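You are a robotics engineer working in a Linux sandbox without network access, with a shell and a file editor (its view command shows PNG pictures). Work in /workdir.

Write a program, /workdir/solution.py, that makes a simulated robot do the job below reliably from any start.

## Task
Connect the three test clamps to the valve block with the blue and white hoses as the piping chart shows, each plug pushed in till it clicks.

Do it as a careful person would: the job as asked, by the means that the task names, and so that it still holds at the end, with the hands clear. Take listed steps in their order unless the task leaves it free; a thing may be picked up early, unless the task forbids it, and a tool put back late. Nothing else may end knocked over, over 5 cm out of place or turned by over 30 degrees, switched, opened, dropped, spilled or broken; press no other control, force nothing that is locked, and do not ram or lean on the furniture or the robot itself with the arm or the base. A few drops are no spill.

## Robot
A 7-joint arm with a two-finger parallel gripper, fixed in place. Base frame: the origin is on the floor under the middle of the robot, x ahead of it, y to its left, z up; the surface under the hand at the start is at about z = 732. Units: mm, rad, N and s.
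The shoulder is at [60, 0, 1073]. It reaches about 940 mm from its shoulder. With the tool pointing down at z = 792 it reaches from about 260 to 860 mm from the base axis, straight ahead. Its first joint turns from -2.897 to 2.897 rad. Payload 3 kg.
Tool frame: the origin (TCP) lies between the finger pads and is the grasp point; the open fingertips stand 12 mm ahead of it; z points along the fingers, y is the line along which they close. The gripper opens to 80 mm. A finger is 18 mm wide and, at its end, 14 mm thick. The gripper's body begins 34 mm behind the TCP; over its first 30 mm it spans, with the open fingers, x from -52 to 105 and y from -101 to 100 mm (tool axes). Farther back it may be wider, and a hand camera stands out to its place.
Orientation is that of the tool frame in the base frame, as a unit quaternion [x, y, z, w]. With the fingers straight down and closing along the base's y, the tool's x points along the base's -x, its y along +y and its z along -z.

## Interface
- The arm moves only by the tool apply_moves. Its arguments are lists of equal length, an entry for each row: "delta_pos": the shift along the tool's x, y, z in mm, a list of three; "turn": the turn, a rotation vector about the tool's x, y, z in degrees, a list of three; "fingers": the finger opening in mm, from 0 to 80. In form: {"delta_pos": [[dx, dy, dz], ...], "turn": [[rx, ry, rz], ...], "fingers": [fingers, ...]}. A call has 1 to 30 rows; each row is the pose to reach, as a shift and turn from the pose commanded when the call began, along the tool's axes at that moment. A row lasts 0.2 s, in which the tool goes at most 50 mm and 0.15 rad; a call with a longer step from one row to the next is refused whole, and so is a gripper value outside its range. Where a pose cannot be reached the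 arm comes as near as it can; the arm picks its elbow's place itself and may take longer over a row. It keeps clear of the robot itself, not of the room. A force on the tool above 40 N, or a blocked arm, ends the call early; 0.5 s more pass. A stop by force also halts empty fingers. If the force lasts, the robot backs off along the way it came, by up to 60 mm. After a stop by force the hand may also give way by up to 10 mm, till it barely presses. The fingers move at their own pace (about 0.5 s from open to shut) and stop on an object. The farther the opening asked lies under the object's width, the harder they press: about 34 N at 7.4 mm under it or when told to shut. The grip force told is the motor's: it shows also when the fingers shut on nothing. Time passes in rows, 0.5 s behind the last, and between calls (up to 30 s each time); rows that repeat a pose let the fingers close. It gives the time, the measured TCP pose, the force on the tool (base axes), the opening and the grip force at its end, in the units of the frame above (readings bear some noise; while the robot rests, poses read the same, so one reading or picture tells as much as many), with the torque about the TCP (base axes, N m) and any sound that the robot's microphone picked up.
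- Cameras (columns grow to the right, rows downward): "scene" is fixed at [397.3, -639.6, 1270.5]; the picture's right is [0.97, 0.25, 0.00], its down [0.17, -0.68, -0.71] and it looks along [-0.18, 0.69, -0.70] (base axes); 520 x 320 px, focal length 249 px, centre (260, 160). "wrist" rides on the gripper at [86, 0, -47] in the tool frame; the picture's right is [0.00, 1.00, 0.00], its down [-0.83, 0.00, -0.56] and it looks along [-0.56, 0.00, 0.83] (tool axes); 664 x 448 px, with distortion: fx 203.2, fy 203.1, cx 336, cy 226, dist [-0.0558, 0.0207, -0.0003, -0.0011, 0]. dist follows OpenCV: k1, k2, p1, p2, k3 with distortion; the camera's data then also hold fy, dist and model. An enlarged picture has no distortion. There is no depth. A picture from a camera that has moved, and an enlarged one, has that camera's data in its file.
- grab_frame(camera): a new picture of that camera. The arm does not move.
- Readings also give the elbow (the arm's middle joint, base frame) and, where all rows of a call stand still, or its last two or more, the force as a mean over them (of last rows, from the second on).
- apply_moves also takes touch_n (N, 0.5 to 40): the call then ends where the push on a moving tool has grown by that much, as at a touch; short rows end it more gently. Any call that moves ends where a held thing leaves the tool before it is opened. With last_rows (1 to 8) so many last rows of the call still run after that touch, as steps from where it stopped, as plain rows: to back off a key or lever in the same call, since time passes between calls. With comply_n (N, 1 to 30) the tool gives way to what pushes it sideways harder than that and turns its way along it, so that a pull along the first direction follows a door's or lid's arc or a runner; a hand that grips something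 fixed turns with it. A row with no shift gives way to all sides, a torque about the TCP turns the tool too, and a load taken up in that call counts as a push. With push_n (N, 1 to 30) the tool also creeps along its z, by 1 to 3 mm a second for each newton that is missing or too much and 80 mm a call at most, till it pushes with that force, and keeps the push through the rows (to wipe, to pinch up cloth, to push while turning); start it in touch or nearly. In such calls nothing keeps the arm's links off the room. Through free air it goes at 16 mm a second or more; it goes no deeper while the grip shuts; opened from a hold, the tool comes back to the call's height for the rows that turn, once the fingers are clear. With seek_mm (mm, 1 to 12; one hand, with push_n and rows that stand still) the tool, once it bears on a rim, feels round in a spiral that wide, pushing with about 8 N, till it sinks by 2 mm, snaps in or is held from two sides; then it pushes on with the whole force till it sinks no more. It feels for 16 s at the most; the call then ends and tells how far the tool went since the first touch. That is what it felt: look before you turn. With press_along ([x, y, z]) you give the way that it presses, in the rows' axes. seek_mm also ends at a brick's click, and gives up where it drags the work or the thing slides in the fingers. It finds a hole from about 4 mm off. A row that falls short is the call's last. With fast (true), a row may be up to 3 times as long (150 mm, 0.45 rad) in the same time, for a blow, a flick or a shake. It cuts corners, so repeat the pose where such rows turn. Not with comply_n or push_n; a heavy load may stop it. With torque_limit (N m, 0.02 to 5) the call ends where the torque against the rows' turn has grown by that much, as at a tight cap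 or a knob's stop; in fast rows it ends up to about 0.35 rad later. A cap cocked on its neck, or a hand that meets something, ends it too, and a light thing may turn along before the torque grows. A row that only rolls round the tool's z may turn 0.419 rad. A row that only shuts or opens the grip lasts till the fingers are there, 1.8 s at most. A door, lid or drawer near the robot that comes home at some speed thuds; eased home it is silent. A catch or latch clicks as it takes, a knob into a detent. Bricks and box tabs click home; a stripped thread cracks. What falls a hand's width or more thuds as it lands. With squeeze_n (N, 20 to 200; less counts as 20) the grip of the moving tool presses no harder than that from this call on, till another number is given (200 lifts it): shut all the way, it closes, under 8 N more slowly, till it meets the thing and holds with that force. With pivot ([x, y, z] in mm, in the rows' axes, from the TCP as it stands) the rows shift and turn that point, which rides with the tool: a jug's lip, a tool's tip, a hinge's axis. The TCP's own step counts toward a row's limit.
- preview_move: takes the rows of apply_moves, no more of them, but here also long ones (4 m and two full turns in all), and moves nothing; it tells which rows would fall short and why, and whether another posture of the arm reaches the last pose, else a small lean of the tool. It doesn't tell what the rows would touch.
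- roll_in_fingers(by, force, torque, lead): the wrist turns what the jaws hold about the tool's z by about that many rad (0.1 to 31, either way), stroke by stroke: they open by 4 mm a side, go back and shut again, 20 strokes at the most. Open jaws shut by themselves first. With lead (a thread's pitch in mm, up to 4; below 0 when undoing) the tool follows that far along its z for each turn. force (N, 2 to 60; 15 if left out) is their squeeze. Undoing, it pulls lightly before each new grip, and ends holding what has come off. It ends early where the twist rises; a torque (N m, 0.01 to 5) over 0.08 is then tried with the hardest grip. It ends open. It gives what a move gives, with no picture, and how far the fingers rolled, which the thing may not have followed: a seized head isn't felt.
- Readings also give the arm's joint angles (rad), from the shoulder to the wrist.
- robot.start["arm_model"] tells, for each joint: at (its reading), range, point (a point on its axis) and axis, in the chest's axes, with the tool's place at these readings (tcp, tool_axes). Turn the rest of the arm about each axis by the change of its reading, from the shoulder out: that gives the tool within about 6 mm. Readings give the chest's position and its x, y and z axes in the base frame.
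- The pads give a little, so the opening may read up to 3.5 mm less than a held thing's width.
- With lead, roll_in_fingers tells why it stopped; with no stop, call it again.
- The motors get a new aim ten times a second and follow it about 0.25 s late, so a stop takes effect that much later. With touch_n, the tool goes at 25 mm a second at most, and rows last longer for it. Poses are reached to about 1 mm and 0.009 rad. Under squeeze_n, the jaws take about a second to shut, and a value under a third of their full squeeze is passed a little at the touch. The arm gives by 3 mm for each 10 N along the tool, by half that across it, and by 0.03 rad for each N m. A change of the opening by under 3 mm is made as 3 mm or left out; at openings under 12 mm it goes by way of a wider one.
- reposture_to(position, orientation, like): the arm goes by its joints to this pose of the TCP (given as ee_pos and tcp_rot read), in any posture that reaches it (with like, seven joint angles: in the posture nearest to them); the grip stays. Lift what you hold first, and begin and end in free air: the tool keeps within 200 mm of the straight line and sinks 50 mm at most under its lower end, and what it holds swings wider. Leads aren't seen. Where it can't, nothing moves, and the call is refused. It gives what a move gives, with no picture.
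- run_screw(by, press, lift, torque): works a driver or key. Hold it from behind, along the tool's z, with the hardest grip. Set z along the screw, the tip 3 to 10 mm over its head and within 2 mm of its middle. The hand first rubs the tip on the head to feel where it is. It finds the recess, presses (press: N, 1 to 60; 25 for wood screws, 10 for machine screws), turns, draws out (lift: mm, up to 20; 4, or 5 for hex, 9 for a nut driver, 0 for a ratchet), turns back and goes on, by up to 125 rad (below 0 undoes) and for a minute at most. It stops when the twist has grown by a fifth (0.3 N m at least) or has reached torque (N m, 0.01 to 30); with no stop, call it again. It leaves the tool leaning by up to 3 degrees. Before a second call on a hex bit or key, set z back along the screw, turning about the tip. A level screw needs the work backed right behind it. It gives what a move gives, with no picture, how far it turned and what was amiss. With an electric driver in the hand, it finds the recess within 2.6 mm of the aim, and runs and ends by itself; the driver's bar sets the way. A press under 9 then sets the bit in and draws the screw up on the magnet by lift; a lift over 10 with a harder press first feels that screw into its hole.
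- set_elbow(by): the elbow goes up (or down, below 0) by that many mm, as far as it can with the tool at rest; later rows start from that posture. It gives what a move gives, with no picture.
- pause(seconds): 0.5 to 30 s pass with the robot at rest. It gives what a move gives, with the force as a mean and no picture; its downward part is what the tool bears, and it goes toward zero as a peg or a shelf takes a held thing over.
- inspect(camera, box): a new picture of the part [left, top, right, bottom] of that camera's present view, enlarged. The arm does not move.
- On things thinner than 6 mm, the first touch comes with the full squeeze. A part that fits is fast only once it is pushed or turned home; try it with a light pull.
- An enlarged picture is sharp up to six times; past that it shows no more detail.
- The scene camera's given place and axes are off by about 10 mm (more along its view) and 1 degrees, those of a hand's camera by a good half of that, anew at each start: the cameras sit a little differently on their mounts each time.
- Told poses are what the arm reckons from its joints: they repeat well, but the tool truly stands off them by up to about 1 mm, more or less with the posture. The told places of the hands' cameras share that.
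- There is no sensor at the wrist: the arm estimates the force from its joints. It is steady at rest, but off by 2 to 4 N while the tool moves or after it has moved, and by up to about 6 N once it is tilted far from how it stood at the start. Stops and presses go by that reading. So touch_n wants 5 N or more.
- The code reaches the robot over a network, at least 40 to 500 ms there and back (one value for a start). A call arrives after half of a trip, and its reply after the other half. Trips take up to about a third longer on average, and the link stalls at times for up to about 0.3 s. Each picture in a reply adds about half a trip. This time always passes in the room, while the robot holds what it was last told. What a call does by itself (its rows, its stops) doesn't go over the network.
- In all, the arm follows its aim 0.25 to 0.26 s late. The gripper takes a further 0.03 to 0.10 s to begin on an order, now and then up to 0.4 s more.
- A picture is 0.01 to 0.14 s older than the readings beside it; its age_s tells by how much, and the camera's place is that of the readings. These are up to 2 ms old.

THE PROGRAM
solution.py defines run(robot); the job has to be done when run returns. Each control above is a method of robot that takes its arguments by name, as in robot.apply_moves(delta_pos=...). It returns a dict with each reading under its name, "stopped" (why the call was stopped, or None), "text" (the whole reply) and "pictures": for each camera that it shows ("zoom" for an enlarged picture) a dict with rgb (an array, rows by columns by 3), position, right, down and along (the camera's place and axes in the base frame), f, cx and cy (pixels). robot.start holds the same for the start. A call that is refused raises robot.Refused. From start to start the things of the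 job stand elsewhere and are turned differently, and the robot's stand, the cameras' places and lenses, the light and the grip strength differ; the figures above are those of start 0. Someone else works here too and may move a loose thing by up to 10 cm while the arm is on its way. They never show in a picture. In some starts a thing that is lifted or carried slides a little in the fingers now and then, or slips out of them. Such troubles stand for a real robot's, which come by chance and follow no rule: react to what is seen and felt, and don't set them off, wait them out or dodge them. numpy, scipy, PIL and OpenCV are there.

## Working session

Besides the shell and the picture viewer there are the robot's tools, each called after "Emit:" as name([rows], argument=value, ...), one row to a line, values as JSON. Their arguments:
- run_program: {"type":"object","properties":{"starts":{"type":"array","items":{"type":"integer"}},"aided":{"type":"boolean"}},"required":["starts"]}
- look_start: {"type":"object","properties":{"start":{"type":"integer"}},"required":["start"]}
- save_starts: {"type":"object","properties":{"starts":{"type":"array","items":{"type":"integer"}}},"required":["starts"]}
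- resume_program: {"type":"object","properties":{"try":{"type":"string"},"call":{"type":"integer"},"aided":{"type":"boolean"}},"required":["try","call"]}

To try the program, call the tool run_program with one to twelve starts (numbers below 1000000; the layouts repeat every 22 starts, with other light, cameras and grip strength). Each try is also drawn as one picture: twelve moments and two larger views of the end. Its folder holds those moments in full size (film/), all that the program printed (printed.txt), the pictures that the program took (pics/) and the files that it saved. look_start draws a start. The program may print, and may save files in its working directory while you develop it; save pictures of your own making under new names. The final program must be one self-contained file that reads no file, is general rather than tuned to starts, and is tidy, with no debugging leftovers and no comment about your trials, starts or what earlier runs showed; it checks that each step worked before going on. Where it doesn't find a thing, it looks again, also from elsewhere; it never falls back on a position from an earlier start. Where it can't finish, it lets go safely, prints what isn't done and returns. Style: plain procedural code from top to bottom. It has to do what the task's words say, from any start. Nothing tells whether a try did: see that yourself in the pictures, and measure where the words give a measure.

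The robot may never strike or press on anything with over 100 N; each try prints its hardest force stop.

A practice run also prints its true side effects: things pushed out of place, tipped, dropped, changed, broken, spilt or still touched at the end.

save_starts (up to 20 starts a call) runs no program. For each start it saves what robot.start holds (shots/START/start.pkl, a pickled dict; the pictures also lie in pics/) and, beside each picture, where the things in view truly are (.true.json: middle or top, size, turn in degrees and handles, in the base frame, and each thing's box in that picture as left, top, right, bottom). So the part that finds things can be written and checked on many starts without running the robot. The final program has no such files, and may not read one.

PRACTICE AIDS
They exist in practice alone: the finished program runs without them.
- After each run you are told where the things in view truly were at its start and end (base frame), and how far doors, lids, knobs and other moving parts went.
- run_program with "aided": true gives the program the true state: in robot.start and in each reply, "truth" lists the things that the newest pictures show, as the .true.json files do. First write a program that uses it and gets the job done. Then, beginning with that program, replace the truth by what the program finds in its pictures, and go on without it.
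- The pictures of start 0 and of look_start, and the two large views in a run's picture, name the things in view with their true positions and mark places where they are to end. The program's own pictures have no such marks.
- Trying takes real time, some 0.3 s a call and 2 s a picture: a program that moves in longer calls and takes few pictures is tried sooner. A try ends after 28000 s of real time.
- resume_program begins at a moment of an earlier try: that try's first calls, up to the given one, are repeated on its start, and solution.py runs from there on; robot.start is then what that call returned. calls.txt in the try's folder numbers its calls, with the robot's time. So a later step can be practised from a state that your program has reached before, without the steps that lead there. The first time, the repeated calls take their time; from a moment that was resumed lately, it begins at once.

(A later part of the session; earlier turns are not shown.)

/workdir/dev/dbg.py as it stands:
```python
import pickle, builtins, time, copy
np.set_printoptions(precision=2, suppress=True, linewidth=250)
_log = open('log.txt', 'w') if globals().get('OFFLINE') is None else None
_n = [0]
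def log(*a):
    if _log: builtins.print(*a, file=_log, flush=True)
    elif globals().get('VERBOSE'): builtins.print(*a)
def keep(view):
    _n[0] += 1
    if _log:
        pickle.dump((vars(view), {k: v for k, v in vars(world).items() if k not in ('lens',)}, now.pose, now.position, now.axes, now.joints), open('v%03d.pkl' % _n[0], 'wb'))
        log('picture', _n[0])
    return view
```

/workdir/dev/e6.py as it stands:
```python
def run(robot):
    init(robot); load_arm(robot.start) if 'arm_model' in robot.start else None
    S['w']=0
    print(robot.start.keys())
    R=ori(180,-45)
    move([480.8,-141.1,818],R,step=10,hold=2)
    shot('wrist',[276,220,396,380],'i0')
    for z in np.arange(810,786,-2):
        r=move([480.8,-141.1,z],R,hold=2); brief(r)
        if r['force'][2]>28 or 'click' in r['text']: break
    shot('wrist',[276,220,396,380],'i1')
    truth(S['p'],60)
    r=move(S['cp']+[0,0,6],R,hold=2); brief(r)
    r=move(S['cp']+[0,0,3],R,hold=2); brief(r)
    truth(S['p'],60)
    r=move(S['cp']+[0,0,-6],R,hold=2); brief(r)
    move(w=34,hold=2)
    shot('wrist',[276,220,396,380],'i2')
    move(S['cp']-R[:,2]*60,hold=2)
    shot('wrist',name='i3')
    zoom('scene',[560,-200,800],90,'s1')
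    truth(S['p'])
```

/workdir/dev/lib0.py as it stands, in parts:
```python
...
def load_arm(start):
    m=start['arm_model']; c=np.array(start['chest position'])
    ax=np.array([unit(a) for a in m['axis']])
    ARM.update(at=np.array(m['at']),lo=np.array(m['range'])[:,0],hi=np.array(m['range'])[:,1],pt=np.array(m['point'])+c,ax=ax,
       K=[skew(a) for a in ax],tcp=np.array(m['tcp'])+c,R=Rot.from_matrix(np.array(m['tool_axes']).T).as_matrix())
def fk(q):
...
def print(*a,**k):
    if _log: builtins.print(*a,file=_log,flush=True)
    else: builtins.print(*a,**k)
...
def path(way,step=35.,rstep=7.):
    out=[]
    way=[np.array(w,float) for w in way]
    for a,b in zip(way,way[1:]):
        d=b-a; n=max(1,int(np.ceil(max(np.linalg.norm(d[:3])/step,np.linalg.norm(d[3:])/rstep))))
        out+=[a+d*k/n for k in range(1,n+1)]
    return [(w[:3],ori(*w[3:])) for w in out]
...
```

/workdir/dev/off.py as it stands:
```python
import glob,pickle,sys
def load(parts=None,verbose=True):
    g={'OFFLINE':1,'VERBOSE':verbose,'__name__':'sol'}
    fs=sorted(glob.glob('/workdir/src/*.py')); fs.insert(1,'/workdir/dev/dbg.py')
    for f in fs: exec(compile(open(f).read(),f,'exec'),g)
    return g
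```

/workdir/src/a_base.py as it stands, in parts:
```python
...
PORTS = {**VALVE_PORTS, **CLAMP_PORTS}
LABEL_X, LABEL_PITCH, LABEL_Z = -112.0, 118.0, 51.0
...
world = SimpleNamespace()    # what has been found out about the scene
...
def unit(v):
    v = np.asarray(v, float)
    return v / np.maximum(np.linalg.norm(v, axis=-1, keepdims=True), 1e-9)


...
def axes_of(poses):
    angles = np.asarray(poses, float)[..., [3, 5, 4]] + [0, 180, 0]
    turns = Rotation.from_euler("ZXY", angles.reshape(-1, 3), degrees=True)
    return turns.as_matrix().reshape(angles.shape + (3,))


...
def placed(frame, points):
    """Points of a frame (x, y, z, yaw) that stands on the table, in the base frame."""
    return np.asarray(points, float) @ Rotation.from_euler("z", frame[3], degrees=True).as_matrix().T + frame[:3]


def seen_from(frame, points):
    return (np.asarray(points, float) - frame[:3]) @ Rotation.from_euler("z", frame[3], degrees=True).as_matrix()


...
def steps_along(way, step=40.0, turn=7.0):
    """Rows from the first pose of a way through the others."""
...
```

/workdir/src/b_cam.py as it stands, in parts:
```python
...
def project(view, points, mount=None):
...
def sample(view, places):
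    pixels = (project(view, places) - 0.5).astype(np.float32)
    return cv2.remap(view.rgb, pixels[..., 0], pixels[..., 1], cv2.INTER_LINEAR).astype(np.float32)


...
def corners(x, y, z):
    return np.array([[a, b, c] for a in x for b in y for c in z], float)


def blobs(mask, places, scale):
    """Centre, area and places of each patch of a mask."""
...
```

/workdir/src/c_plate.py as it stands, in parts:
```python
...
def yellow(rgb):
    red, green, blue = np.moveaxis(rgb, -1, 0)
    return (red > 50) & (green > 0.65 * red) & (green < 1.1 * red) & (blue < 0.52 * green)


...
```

View /workdir/v/a.png

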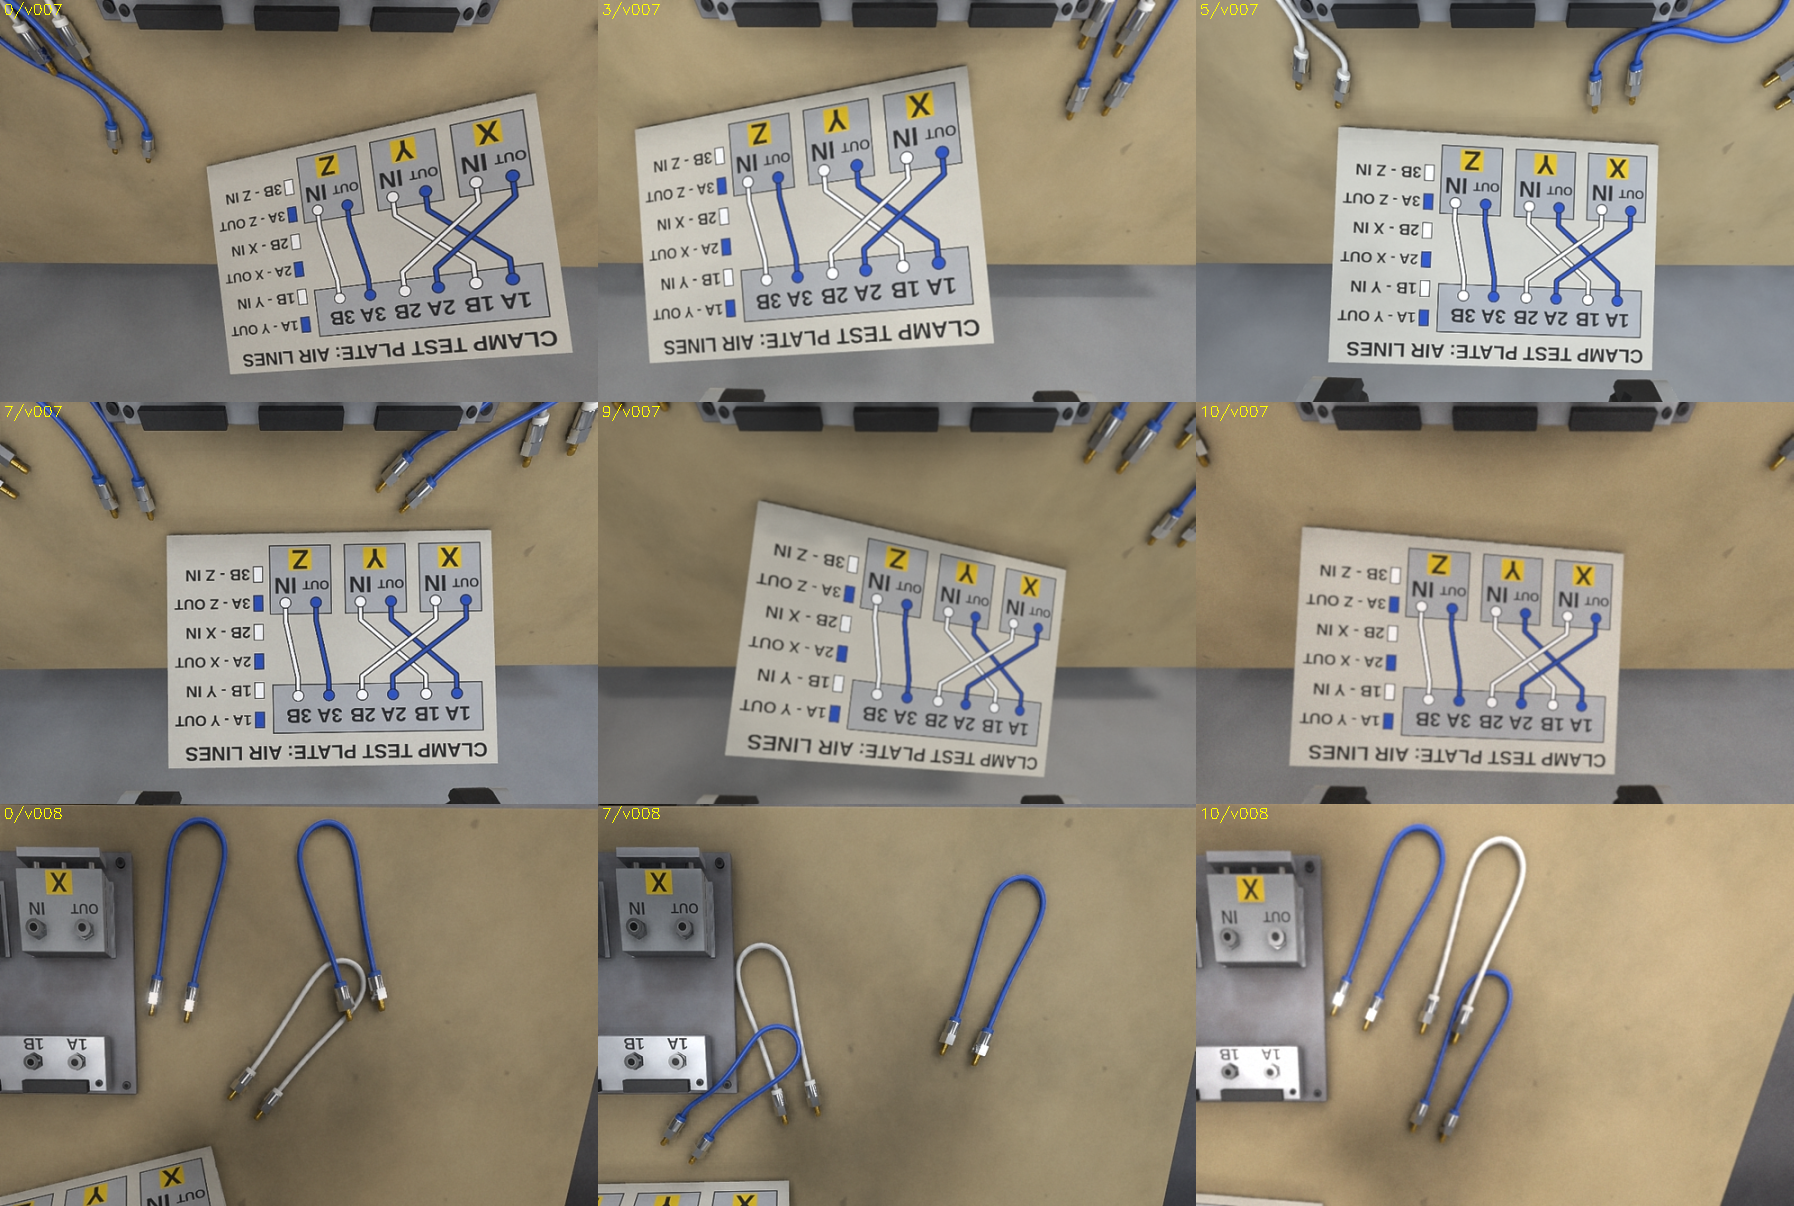

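```bash
cd /workdir; cat > src/e_arm.py <<'EOF'


# ---------------------------------------------------------------- the arm and what it must keep clear of

def learn_arm(start):
    model, chest = start["arm_model"], np.array(start["chest position"])
    axes = unit(model["axis"])
    world.arm = SimpleNamespace(
        at=np.array(model["at"]), low=np.array(model["range"])[:, 0], high=np.array(model["range"])[:, 1],
        points=np.array(model["point"]) + chest, axes=axes, cross=np.array([np.cross(np.eye(3), a) for a in axes]),
        tcp=np.array(model["tcp"]) + chest, tool=Rotation.from_matrix(np.array(model["tool_axes"]).T).as_matrix())


def forward(joints):
    """For many postures: the tool's place and axes, and each joint's place and axis."""
    arm = world.arm
    turn, shift = np.tile(np.eye(3), (len(joints), 1, 1)), np.zeros((len(joints), 3))
    points, axes = [], []
    for j in range(7):
        points.append(turn @ arm.points[j] + shift)
        axes.append(turn @ arm.axes[j])
        angle = (joints[:, j] - arm.at[j])[:, None, None]
        turn = turn @ (np.eye(3) + np.sin(angle) * arm.cross[j] + (1 - np.cos(angle)) * (arm.cross[j] @ arm.cross[j]))
        shift = points[-1] - turn @ arm.points[j]
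    return turn @ arm.tcp + shift, turn @ arm.tool, np.stack(points, 1), np.stack(axes, 1)


def track(joints, position, axes, rounds):
    """Follows tool poses by the least joint motion, as the robot does. Also gives the miss, in radians or 300 mm."""
    for _ in range(rounds):
        tcp, tool, points, joint_axes = forward(joints)
        miss = np.c_[(position - tcp) / 300, Rotation.from_matrix(axes @ tool.swapaxes(1, 2)).as_rotvec()]
        slope = np.concatenate([np.cross(joint_axes, tcp[:, None] - points) / 300, joint_axes], 2)
        change = (slope @ np.linalg.solve(slope.swapaxes(1, 2) @ slope + 1e-3 * np.eye(6), miss[..., None]))[..., 0]
        change *= np.minimum(1, 0.4 / np.abs(change).max(1, keepdims=True).clip(1e-9))
        joints = np.clip(joints + change, world.arm.low, world.arm.high)
    return joints, np.linalg.norm(miss, axis=1)


def hand_points(opening):
    """Points on the outside of the hand, in the tool's axes."""
    across = np.linspace(-101, 101, 15)
    return np.vstack([
        corners((-20, 0, 20), across, (-35,)), corners((-30, 30), across, (-60, -100)),
        corners((-52, -38), (-16, 0, 16), (-47, -65, -82)),
        [(x, y, z) for x, z in ((97, -51), (111, -71), (78, -66), (55, -80)) for y in (-13, 0, 13)],
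        corners((-9, 9), np.outer((-1, 1), opening / 2 + np.array([0, 14])).ravel(), (12, -6)),
        corners((-10, 10), (-opening / 2 - 24, opening / 2 + 24), (-28,))])


def plate_boxes():
    boxes = [((-165, -187, 0), (112, 187, 10)), ((39, -154, 0), (100, 154, 40)), ((87, -140, 0), (101, 140, 53))]
    boxes += [((-156, y - 44, 0), (-45, y + 44, 51)) for y in (-LABEL_PITCH, 0, LABEL_PITCH)]
    boxes += [(port * (1, 1, 0) - (9, 9, 0), port + (9, 9, 33 * (name in world.plugged))) for name, port in PORTS.items()]
    return np.array(boxes, float)


def room_at(points):
    """How far points are from the test plate and from the chart."""
    boxes, local = plate_boxes().astype(np.float32), seen_from(world.plate, points).astype(np.float32)
    room = np.full(local.shape[:-1], np.inf, np.float32)
    for low, high in boxes:
        beyond = np.maximum(low - local, local - high)
        room = np.minimum(room, np.linalg.norm(np.maximum(beyond, 0), axis=-1) + np.minimum(beyond.max(-1), 0))
    x, y, z = np.moveaxis(seen_from(world.chart, points), -1, 0)
    over_face = z * np.cos(world.chart_slope) - x * np.sin(world.chart_slope)
    top = CHART_SIZE[1] * np.array([np.cos(world.chart_slope), np.sin(world.chart_slope)])
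    return np.minimum(room, np.max([over_face, np.abs(y) - CHART_SIZE[0] / 2, z - top[1], x - top[0] - 60], 0) - 5)


def hand_room(poses, opening):
    """For many poses: how far the hand and the wrist's lower end stay from everything fixed."""
    poses = np.asarray(poses, float)
    axes = axes_of(poses).swapaxes(1, 2)
    hand = poses[:, None, :3] + hand_points(opening) @ axes
    wrist = poses[:, None, :3] + corners((0,), (0,), (-135, -165, -195, -225)) @ axes
    over_table = hand[..., 2].min(1) - world.plate[2] + 4
    return np.min([room_at(hand).min(1), room_at(wrist).min(1) - 50, over_table], 0)


def arm_room(joints):
    points = forward(joints)[2]
    links = points[:, None, 4] + np.linspace(0, 1, 6)[:, None] * (points[:, 3] - points[:, 4])[:, None]
    return np.minimum(room_at(links), links[..., 2] - world.plate[2]).min(1) - 70


def rehearse(ways, joints):
    """Plays ways through on the arm model: the postures along each, and its worst miss."""
    rows = [steps_along(way, 45.0, 9.0) for way in ways]
    length = max(len(r) for r in rows)
    rows = np.array([np.r_[r, np.repeat(r[-1:], length - len(r), 0)] for r in rows])
    axes, postures, worst = axes_of(rows), [np.broadcast_to(joints, (len(ways), 7))], 0
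    for k in range(length):
        posture, miss = track(postures[-1], rows[:, k, :3], axes[:, k], 4)
        postures.append(posture)
        worst = np.maximum(worst, miss)
    return rows, np.stack(postures, 1), worst
EOF
cat > src/d_chart.py <<'EOF'
CHART_SIZE = (420.0, 325.0)
EOF
cat > dev/t5.py <<'EOF'
import sys; sys.path.insert(0,'dev')
from off import *
globals().update(load())
st=pickle.load(open('shots/0/start.pkl','rb')); learn_arm(st)
A=world.arm
rng=np.random.default_rng(0)
def sols(pose,n=300):
    q=rng.uniform(A.low,A.high,(n,7)); q[:,1]=rng.uniform(-1,1,n); q[:,0]=np.arctan2(pose[1],pose[0])+rng.uniform(-1.2,1.2,n); q[:,2]=rng.uniform(-1.2,1.2,n)
    q,m=track(q,pose[:3],axes_of(pose),40); q=q[m<1e-3]
    return q
def summary(pose):
    q=sols(np.array(pose,float)); mar=np.minimum(q-A.low,A.high-q).min(1); el=forward(q)[2][:,3,2]
    ok=(mar>.1)&(el>1150)
    out=[]
    for flip in (0,1):
        for hi in (0,1):
            s=ok&((np.abs(q[:,4])>1.57)==flip)&((q[:,6]>-.8)==hi)
            if s.any():
                k=np.flatnonzero(s)[np.argmax(el[s])]; out.append('%s el%d m%.1f'%(np.round(q[k],1),el[k],mar[k]))
    print(pose,' | '.join(out))
for px,py in ((405,50),(605,50)):
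    print('plate',px,py)
    for psi in (60,90,110): summary([px+30,py+350,736,psi,45,0])
    for psi in (270,300): summary([px+30,py-350,736,psi,45,0])
    for psi in (130,180,230): summary([px-67,py,807,psi,-45,0])
    for psi in (240,270): summary([px+67,py,796,psi,-45,0])
    for y in (300,-300):
      for psi in (-30,0,30): summary([px+100,py+y,736,psi,45,0])
EOF
python3 dev/t5.py
```

```text
plate 405 50
[435, 400, 736, 60, 45, 0] [ 0.9  0.6 -0.   2.2  2.7  0.5  0.2] el1277 m0.1
[435, 400, 736, 90, 45, 0] [ 0.1  1.   0.4  2.1 -1.2 -0.5 -3.2] el1181 m0.1 | [-0.3  1.1  0.8  2.3 -0.2 -0.3  1.9] el1157 m0.2 | [ 0.8  0.6 -0.   2.2  2.   0.6  0.4] el1275 m0.9
[435, 400, 736, 110, 45, 0] [0.7 0.7 0.  2.1 1.5 0.7 0.5] el1268 m0.9 | [ 0.8  0.7 -0.1  2.1  1.6  0.8  0.5] el1267 m0.9
[435, -300, 736, 270, 45, 0] [ 0.2  1.  -0.4  2.3  1.4 -0.5 -3. ] el1187 m0.1 | [ 0.6  1.2 -1.1  2.4 -0.8 -0.2 -0.8] el1156 m0.4 | [-0.6  0.6  0.   2.3 -1.9  0.7 -0.3] el1296 m0.7
[435, -300, 736, 300, 45, 0] [ 1.4 -0.9 -2.3  2.5 -2.6  1.  -0.8] el1231 m0.3 | [-0.7  0.5  0.   2.4 -2.6  0.6 -0.2] el1301 m0.3
[338, 50, 807, 130, -45, 0] [-1.2 -1.   2.   2.6 -2.5 -0.2 -2. ] el1216 m0.3 | [ 1.6  0.7 -0.4  2.8  1.8 -0.4  0.3] el1271 m0.1
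[338, 50, 807, 180, -45, 0] 
[338, 50, 807, 230, -45, 0] [ 1.3 -1.1 -2.3  2.8 -2.7  0.1  0.6] el1184 m0.2
[472, 50, 796, 240, -45, 0] [-1.4  0.9  1.   2.8 -0.1 -0.2 -1.5] el1224 m0.3 | [-1.   0.8  0.5  2.5 -1.5 -0.4 -0.2] el1248 m0.1 | [ 0.   0.3 -0.   2.6  1.8  0.7 -2.8] el1352 m0.4 | [-1.3  1.   0.7  2.4 -2.  -0.2  0.2] el1206 m0.4
[472, 50, 796, 270, -45, 0] [-0.1  0.4  0.   2.5  1.2  0.8 -2.7] el1341 m0.5 | [ 1.1  0.9 -1.2  2.5  1.6  1.5 -2.8] el1255 m0.6
[505, 350, 736, -30, 45, 0] [ 1.5  0.9 -0.7  2.1 -0.8  0.4 -0.8] el1225 m0.8 | [ 0.8  0.7 -0.   2.  -1.4  0.8 -0.6] el1257 m1.0 | [ 0.5  0.8  0.4  2.  -1.6  1.  -0.5] el1249 m1.0
[505, 350, 736, 0, 45, 0] [ 1.4  1.  -0.4  2.2  1.  -0.5 -2.9] el1181 m0.1 | [-0.2  1.   0.9  2.2 -2.3  1.1 -0.8] el1201 m0.6 | [ 0.7  0.7  0.1  2.1 -2.1  0.6 -0.5] el1269 m0.8
[505, 350, 736, 30, 45, 0] [-0.1  0.8  0.7  2.2 -2.7  0.6 -0.8] el1236 m0.2 | [ 0.2  0.7  0.4  2.1 -2.8  0.5 -0.5] el1260 m0.1
[505, -250, 736, -30, 45, 0] 
[505, -250, 736, 0, 45, 0] [-0.5  0.6 -0.   2.3  2.4  0.6  0.3] el1291 m0.5
[505, -250, 736, 30, 45, 0] [-1.   0.6  0.3  2.2  1.6  0.5  0.4] el1277 m0.8 | [-0.6  0.6 -0.   2.2  1.7  0.7  0.4] el1283 m0.8
plate 605 50
[635, 400, 736, 60, 45, 0] [ 0.7  0.9 -0.   1.6  2.   0.3  0.8] el1200 m0.8
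[635, 400, 736, 90, 45, 0] [0.5 0.9 0.  1.6 1.4 0.7 0.9] el1194 m0.8 | [ 0.7  1.  -0.3  1.6  1.6  0.8  0.9] el1190 m0.8
[635, 400, 736, 110, 45, 0] [0.4 1.  0.  1.5 1.1 0.9 0.9] el1172 m0.7
[635, -300, 736, 270, 45, 0] [-0.1  0.9 -0.3  1.8 -1.2  0.6 -0.8] el1217 m0.9 | [-0.4  0.8 -0.   1.8 -1.4  0.7 -0.8] el1221 m0.9 | [-1.1  1.2  0.9  1.8 -2.   1.3 -0.8] el1152 m0.6 | [-0.6  0.9  0.3  1.8 -1.6  0.9 -0.7] el1214 m0.8
[635, -300, 736, 300, 45, 0] [-0.   1.  -0.2  1.8  1.2 -0.5 -3.4] el1161 m0.1 | [-0.9  0.9  0.5  1.9 -2.1  0.7 -0.8] el1220 m0.7 | [-0.5  0.8  0.   1.8 -2.   0.5 -0.7] el1232 m0.8
[538, 50, 807, 130, -45, 0] [ 1.5  0.9 -1.1  2.6 -0.4 -0.   1.9] el1239 m0.2 | [ 1.2  0.9 -0.7  2.1  2.5 -0.4 -0.9] el1208 m0.2 | [-2.  -0.9  2.5  2.1  2.2 -0.4 -0.7] el1221 m0.2
[538, 50, 807, 180, -45, 0] [ 1.5  0.9 -1.1  2.5  2.8  0.5 -1.9] el1240 m0.1 | [ 1.9 -0.9 -2.   2.5 -2.6  0.7  1.9] el1237 m0.1
[538, 50, 807, 230, -45, 0] [ 2.  -0.9 -2.3  2.6 -0.6 -0.3 -0.8] el1235 m0.3 | [ 2.3 -0.7 -2.6  2.5 -1.2 -0.5 -0.2] el1256 m0.1 | [ 0.1  0.3 -0.   2.5  1.9  0.6 -2.7] el1343 m0.6 | [-1.2  1.   0.9  2.2 -2.6 -0.1  1.1] el1199 m0.2
[672, 50, 796, 240, -45, 0] [-0.   0.6 -0.   2.   1.5  0.7 -2.4] el1282 m1.0 | [ 0.2  0.6 -0.2  2.   1.6  0.8 -2.4] el1281 m1.0
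[672, 50, 796, 270, -45, 0] [-0.1  0.7  0.   1.8  1.   1.  -2.4] el1257 m1.0 | [ 0.7  1.1 -1.   1.8  1.7  1.6 -2.5] el1180 m0.6
[705, 350, 736, -30, 45, 0] [ 0.6  1.  -0.   1.5 -1.2  0.7 -1. ] el1167 m0.7 | [ 0.3  1.1  0.4  1.4 -1.6  0.9 -1. ] el1156 m0.7
[705, 350, 736, 0, 45, 0] [ 0.9  1.1 -0.5  1.5 -1.5  0.1 -0.9] el1159 m0.6 | [ 0.5  1.   0.   1.5 -1.8  0.4 -1. ] el1178 m0.7
[705, 350, 736, 30, 45, 0] [ 0.5  1.1  0.   1.7 -0.  -0.4 -3.2] el1152 m0.1 | [ 0.2  1.1  0.2  1.3 -2.6  0.  -0.8] el1150 m0.3 | [ 0.7  1.1 -0.2  1.3  2.6  0.1  0.7] el1155 m0.3
[705, -250, 736, -30, 45, 0] [-0.7  1.   0.3  1.6 -2.5  0.3 -0.8] el1192 m0.4 | [-0.5  0.9  0.1  1.6 -2.6  0.2 -0.6] el1197 m0.3
[705, -250, 736, 0, 45, 0] [-0.7  1.1  0.1  1.8 -0.8 -0.5 -3. ] el1159 m0.1 | [-0.3  0.9 -0.1  1.7  2.2  0.3  0.7] el1204 m0.7
[705, -250, 736, 30, 45, 0] [-0.4  0.9 -0.   1.7  1.5  0.6  0.9] el1202 m0.8 | [-0.3  0.9 -0.1  1.7  1.6  0.7  0.9] el1202 m0.8
```

```bash
cd /workdir; cat >> dev/off.py <<'EOF'
def view_of(g,f):
    v,w,pose,pos,axes,q=pickle.load(open(f,'rb'))
    for k,x in w.items(): setattr(g['world'],k,x)
    n=g['now']; n.pose,n.position,n.axes,n.joints=pose,pos,axes,q
    return g['SimpleNamespace'](**v)
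EOF
cat > dev/t6.py <<'EOF'
import sys; sys.path.insert(0,'dev')
from off import *
g=load(); globals().update(g)
def paper(v):
    rgb=cv2.GaussianBlur(v.rgb.astype(np.float32),(0,0),1); l=rgb.mean(-1); c=np.log((rgb[...,0]+5)/(rgb[...,2]+5))
    m=((l>np.percentile(l,93)*.85)&(c<.27)&(c>.03)).astype(np.uint8)
    n,lab,st,_=cv2.connectedComponentsWithStats(m); k=1+st[1:,4].argmax()
    h=cv2.convexHull(np.argwhere(lab==k)[:,::-1].astype(np.int32)); return cv2.approxPolyDP(h,8,True)[:,0]+.5
ims=[]
for k in (0,3,7,5):
    v=view_of(g,f'runs/015_start{k}/v007.pkl'); q=paper(v)
    if len(q)!=4: print(k,q); continue
    q=q[np.argsort(q[:,1])]; q=np.r_[q[:2][np.argsort(q[:2,0])],q[2:][np.argsort(q[2:,0])]]
    def pts(x): return placed(np.r_[x[0],x[1],world.plate[2],x[2]],[[s*x[4]*np.cos(x[5]),y*x[3]/2,s*x[4]*np.sin(x[5])+x[6]] for s in(0,1) for y in(-1,1)])
    f=least_squares(lambda x:np.r_[(project(v,pts(x))-q).ravel(),x[3]-420],[*placed(world.plate,(220,0,0))[:2],world.plate[3],420,320,.95,0])
    print(k,f.x,np.degrees(f.x[5]),f.fun.round(1),seen_from(world.plate,np.r_[f.x[:2],720]))
    x=f.x; S,Y=np.mgrid[330:-10:-.5,220:-220:-.5]
    P=placed(np.r_[x[0],x[1],world.plate[2],x[2]],np.stack([S*np.cos(x[5]),Y,S*np.sin(x[5])+x[6]],-1)); im=sample(v,P).astype(np.uint8)
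    ims.append(im)
    if k in(0,7):
        pl=np.stack([S,Y],-1)
        print('labels',[c.round(1) for c,a,_ in blobs(cv2.morphologyEx(yellow(im.astype(float)).astype(np.uint8),cv2.MORPH_CLOSE,np.ones((15,15))),pl,2) if a>100])
        b=(im[...,2]>1.6*im[...,0].astype(float)).astype(np.uint8); b=cv2.morphologyEx(b,cv2.MORPH_OPEN,cv2.getStructuringElement(cv2.MORPH_ELLIPSE,(21,21)))
        print('dots',[c.round(1) for c,a,_ in blobs(b,pl,2)])
cv2.imwrite('v/a.png',np.hstack(ims[::2])[...,::-1])
EOF
python3 dev/t6.py
```

```text
0 [787.    73.73  15.19 420.   299.96   1.05   3.25] 59.93792995910703 [ 0.4  0.3  0.2 -0.3 -0.4 -0.2 -0.2  0.3 -0. ] [231.73  72.55  -0.59]
labels [array([ 32.4, 156.2]), array([32.1, 59.1]), array([ 32.1, -38.3])]
dots [array([240. , -93.2]), array([209.4, 161.2]), array([209.5,  79.1]), array([209.5,  -3.5]), array([164.4, -93.1]), array([ 89. , -93.1]), array([ 89.1, 175.8]), array([89. , 78.9]), array([ 89. , -18.3])]
3 [[439.5 380.5]
 [ 58.5 402.5]
 [ 43.5 145.5]
 [192.5 116.5]
 [409.5  96.5]]
7 [423.73 616.63  46.16 420.   299.07   1.04   2.72] 59.467391900224165 [-0.   0.1 -0.  -0.1  0.  -0.3  0.   0.3 -0. ] [230.58  36.02  -0.7 ]
labels [array([ 32.5, 157. ]), array([32.2, 59.7]), array([ 32.1, -37.5])]
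dots [array([239.9, -93.1]), array([209.7, 162.6]), array([209.7,  80. ]), array([209.8,  -2.9]), array([164.2, -92.8]), array([ 88.8, -92.8]), array([ 89.2, 176.8]), array([89.1, 79.8]), array([ 88.9, -17.7])]
5 [ 760.86  123.32   -2.55  420.    218.07   -0.81 -164.57] -46.385975509908135 [ 0.5  1.7  0.5 -1.7 -0.7 -1.9 -0.6  1.9  0. ] [356.21  23.52  -0.92]
```

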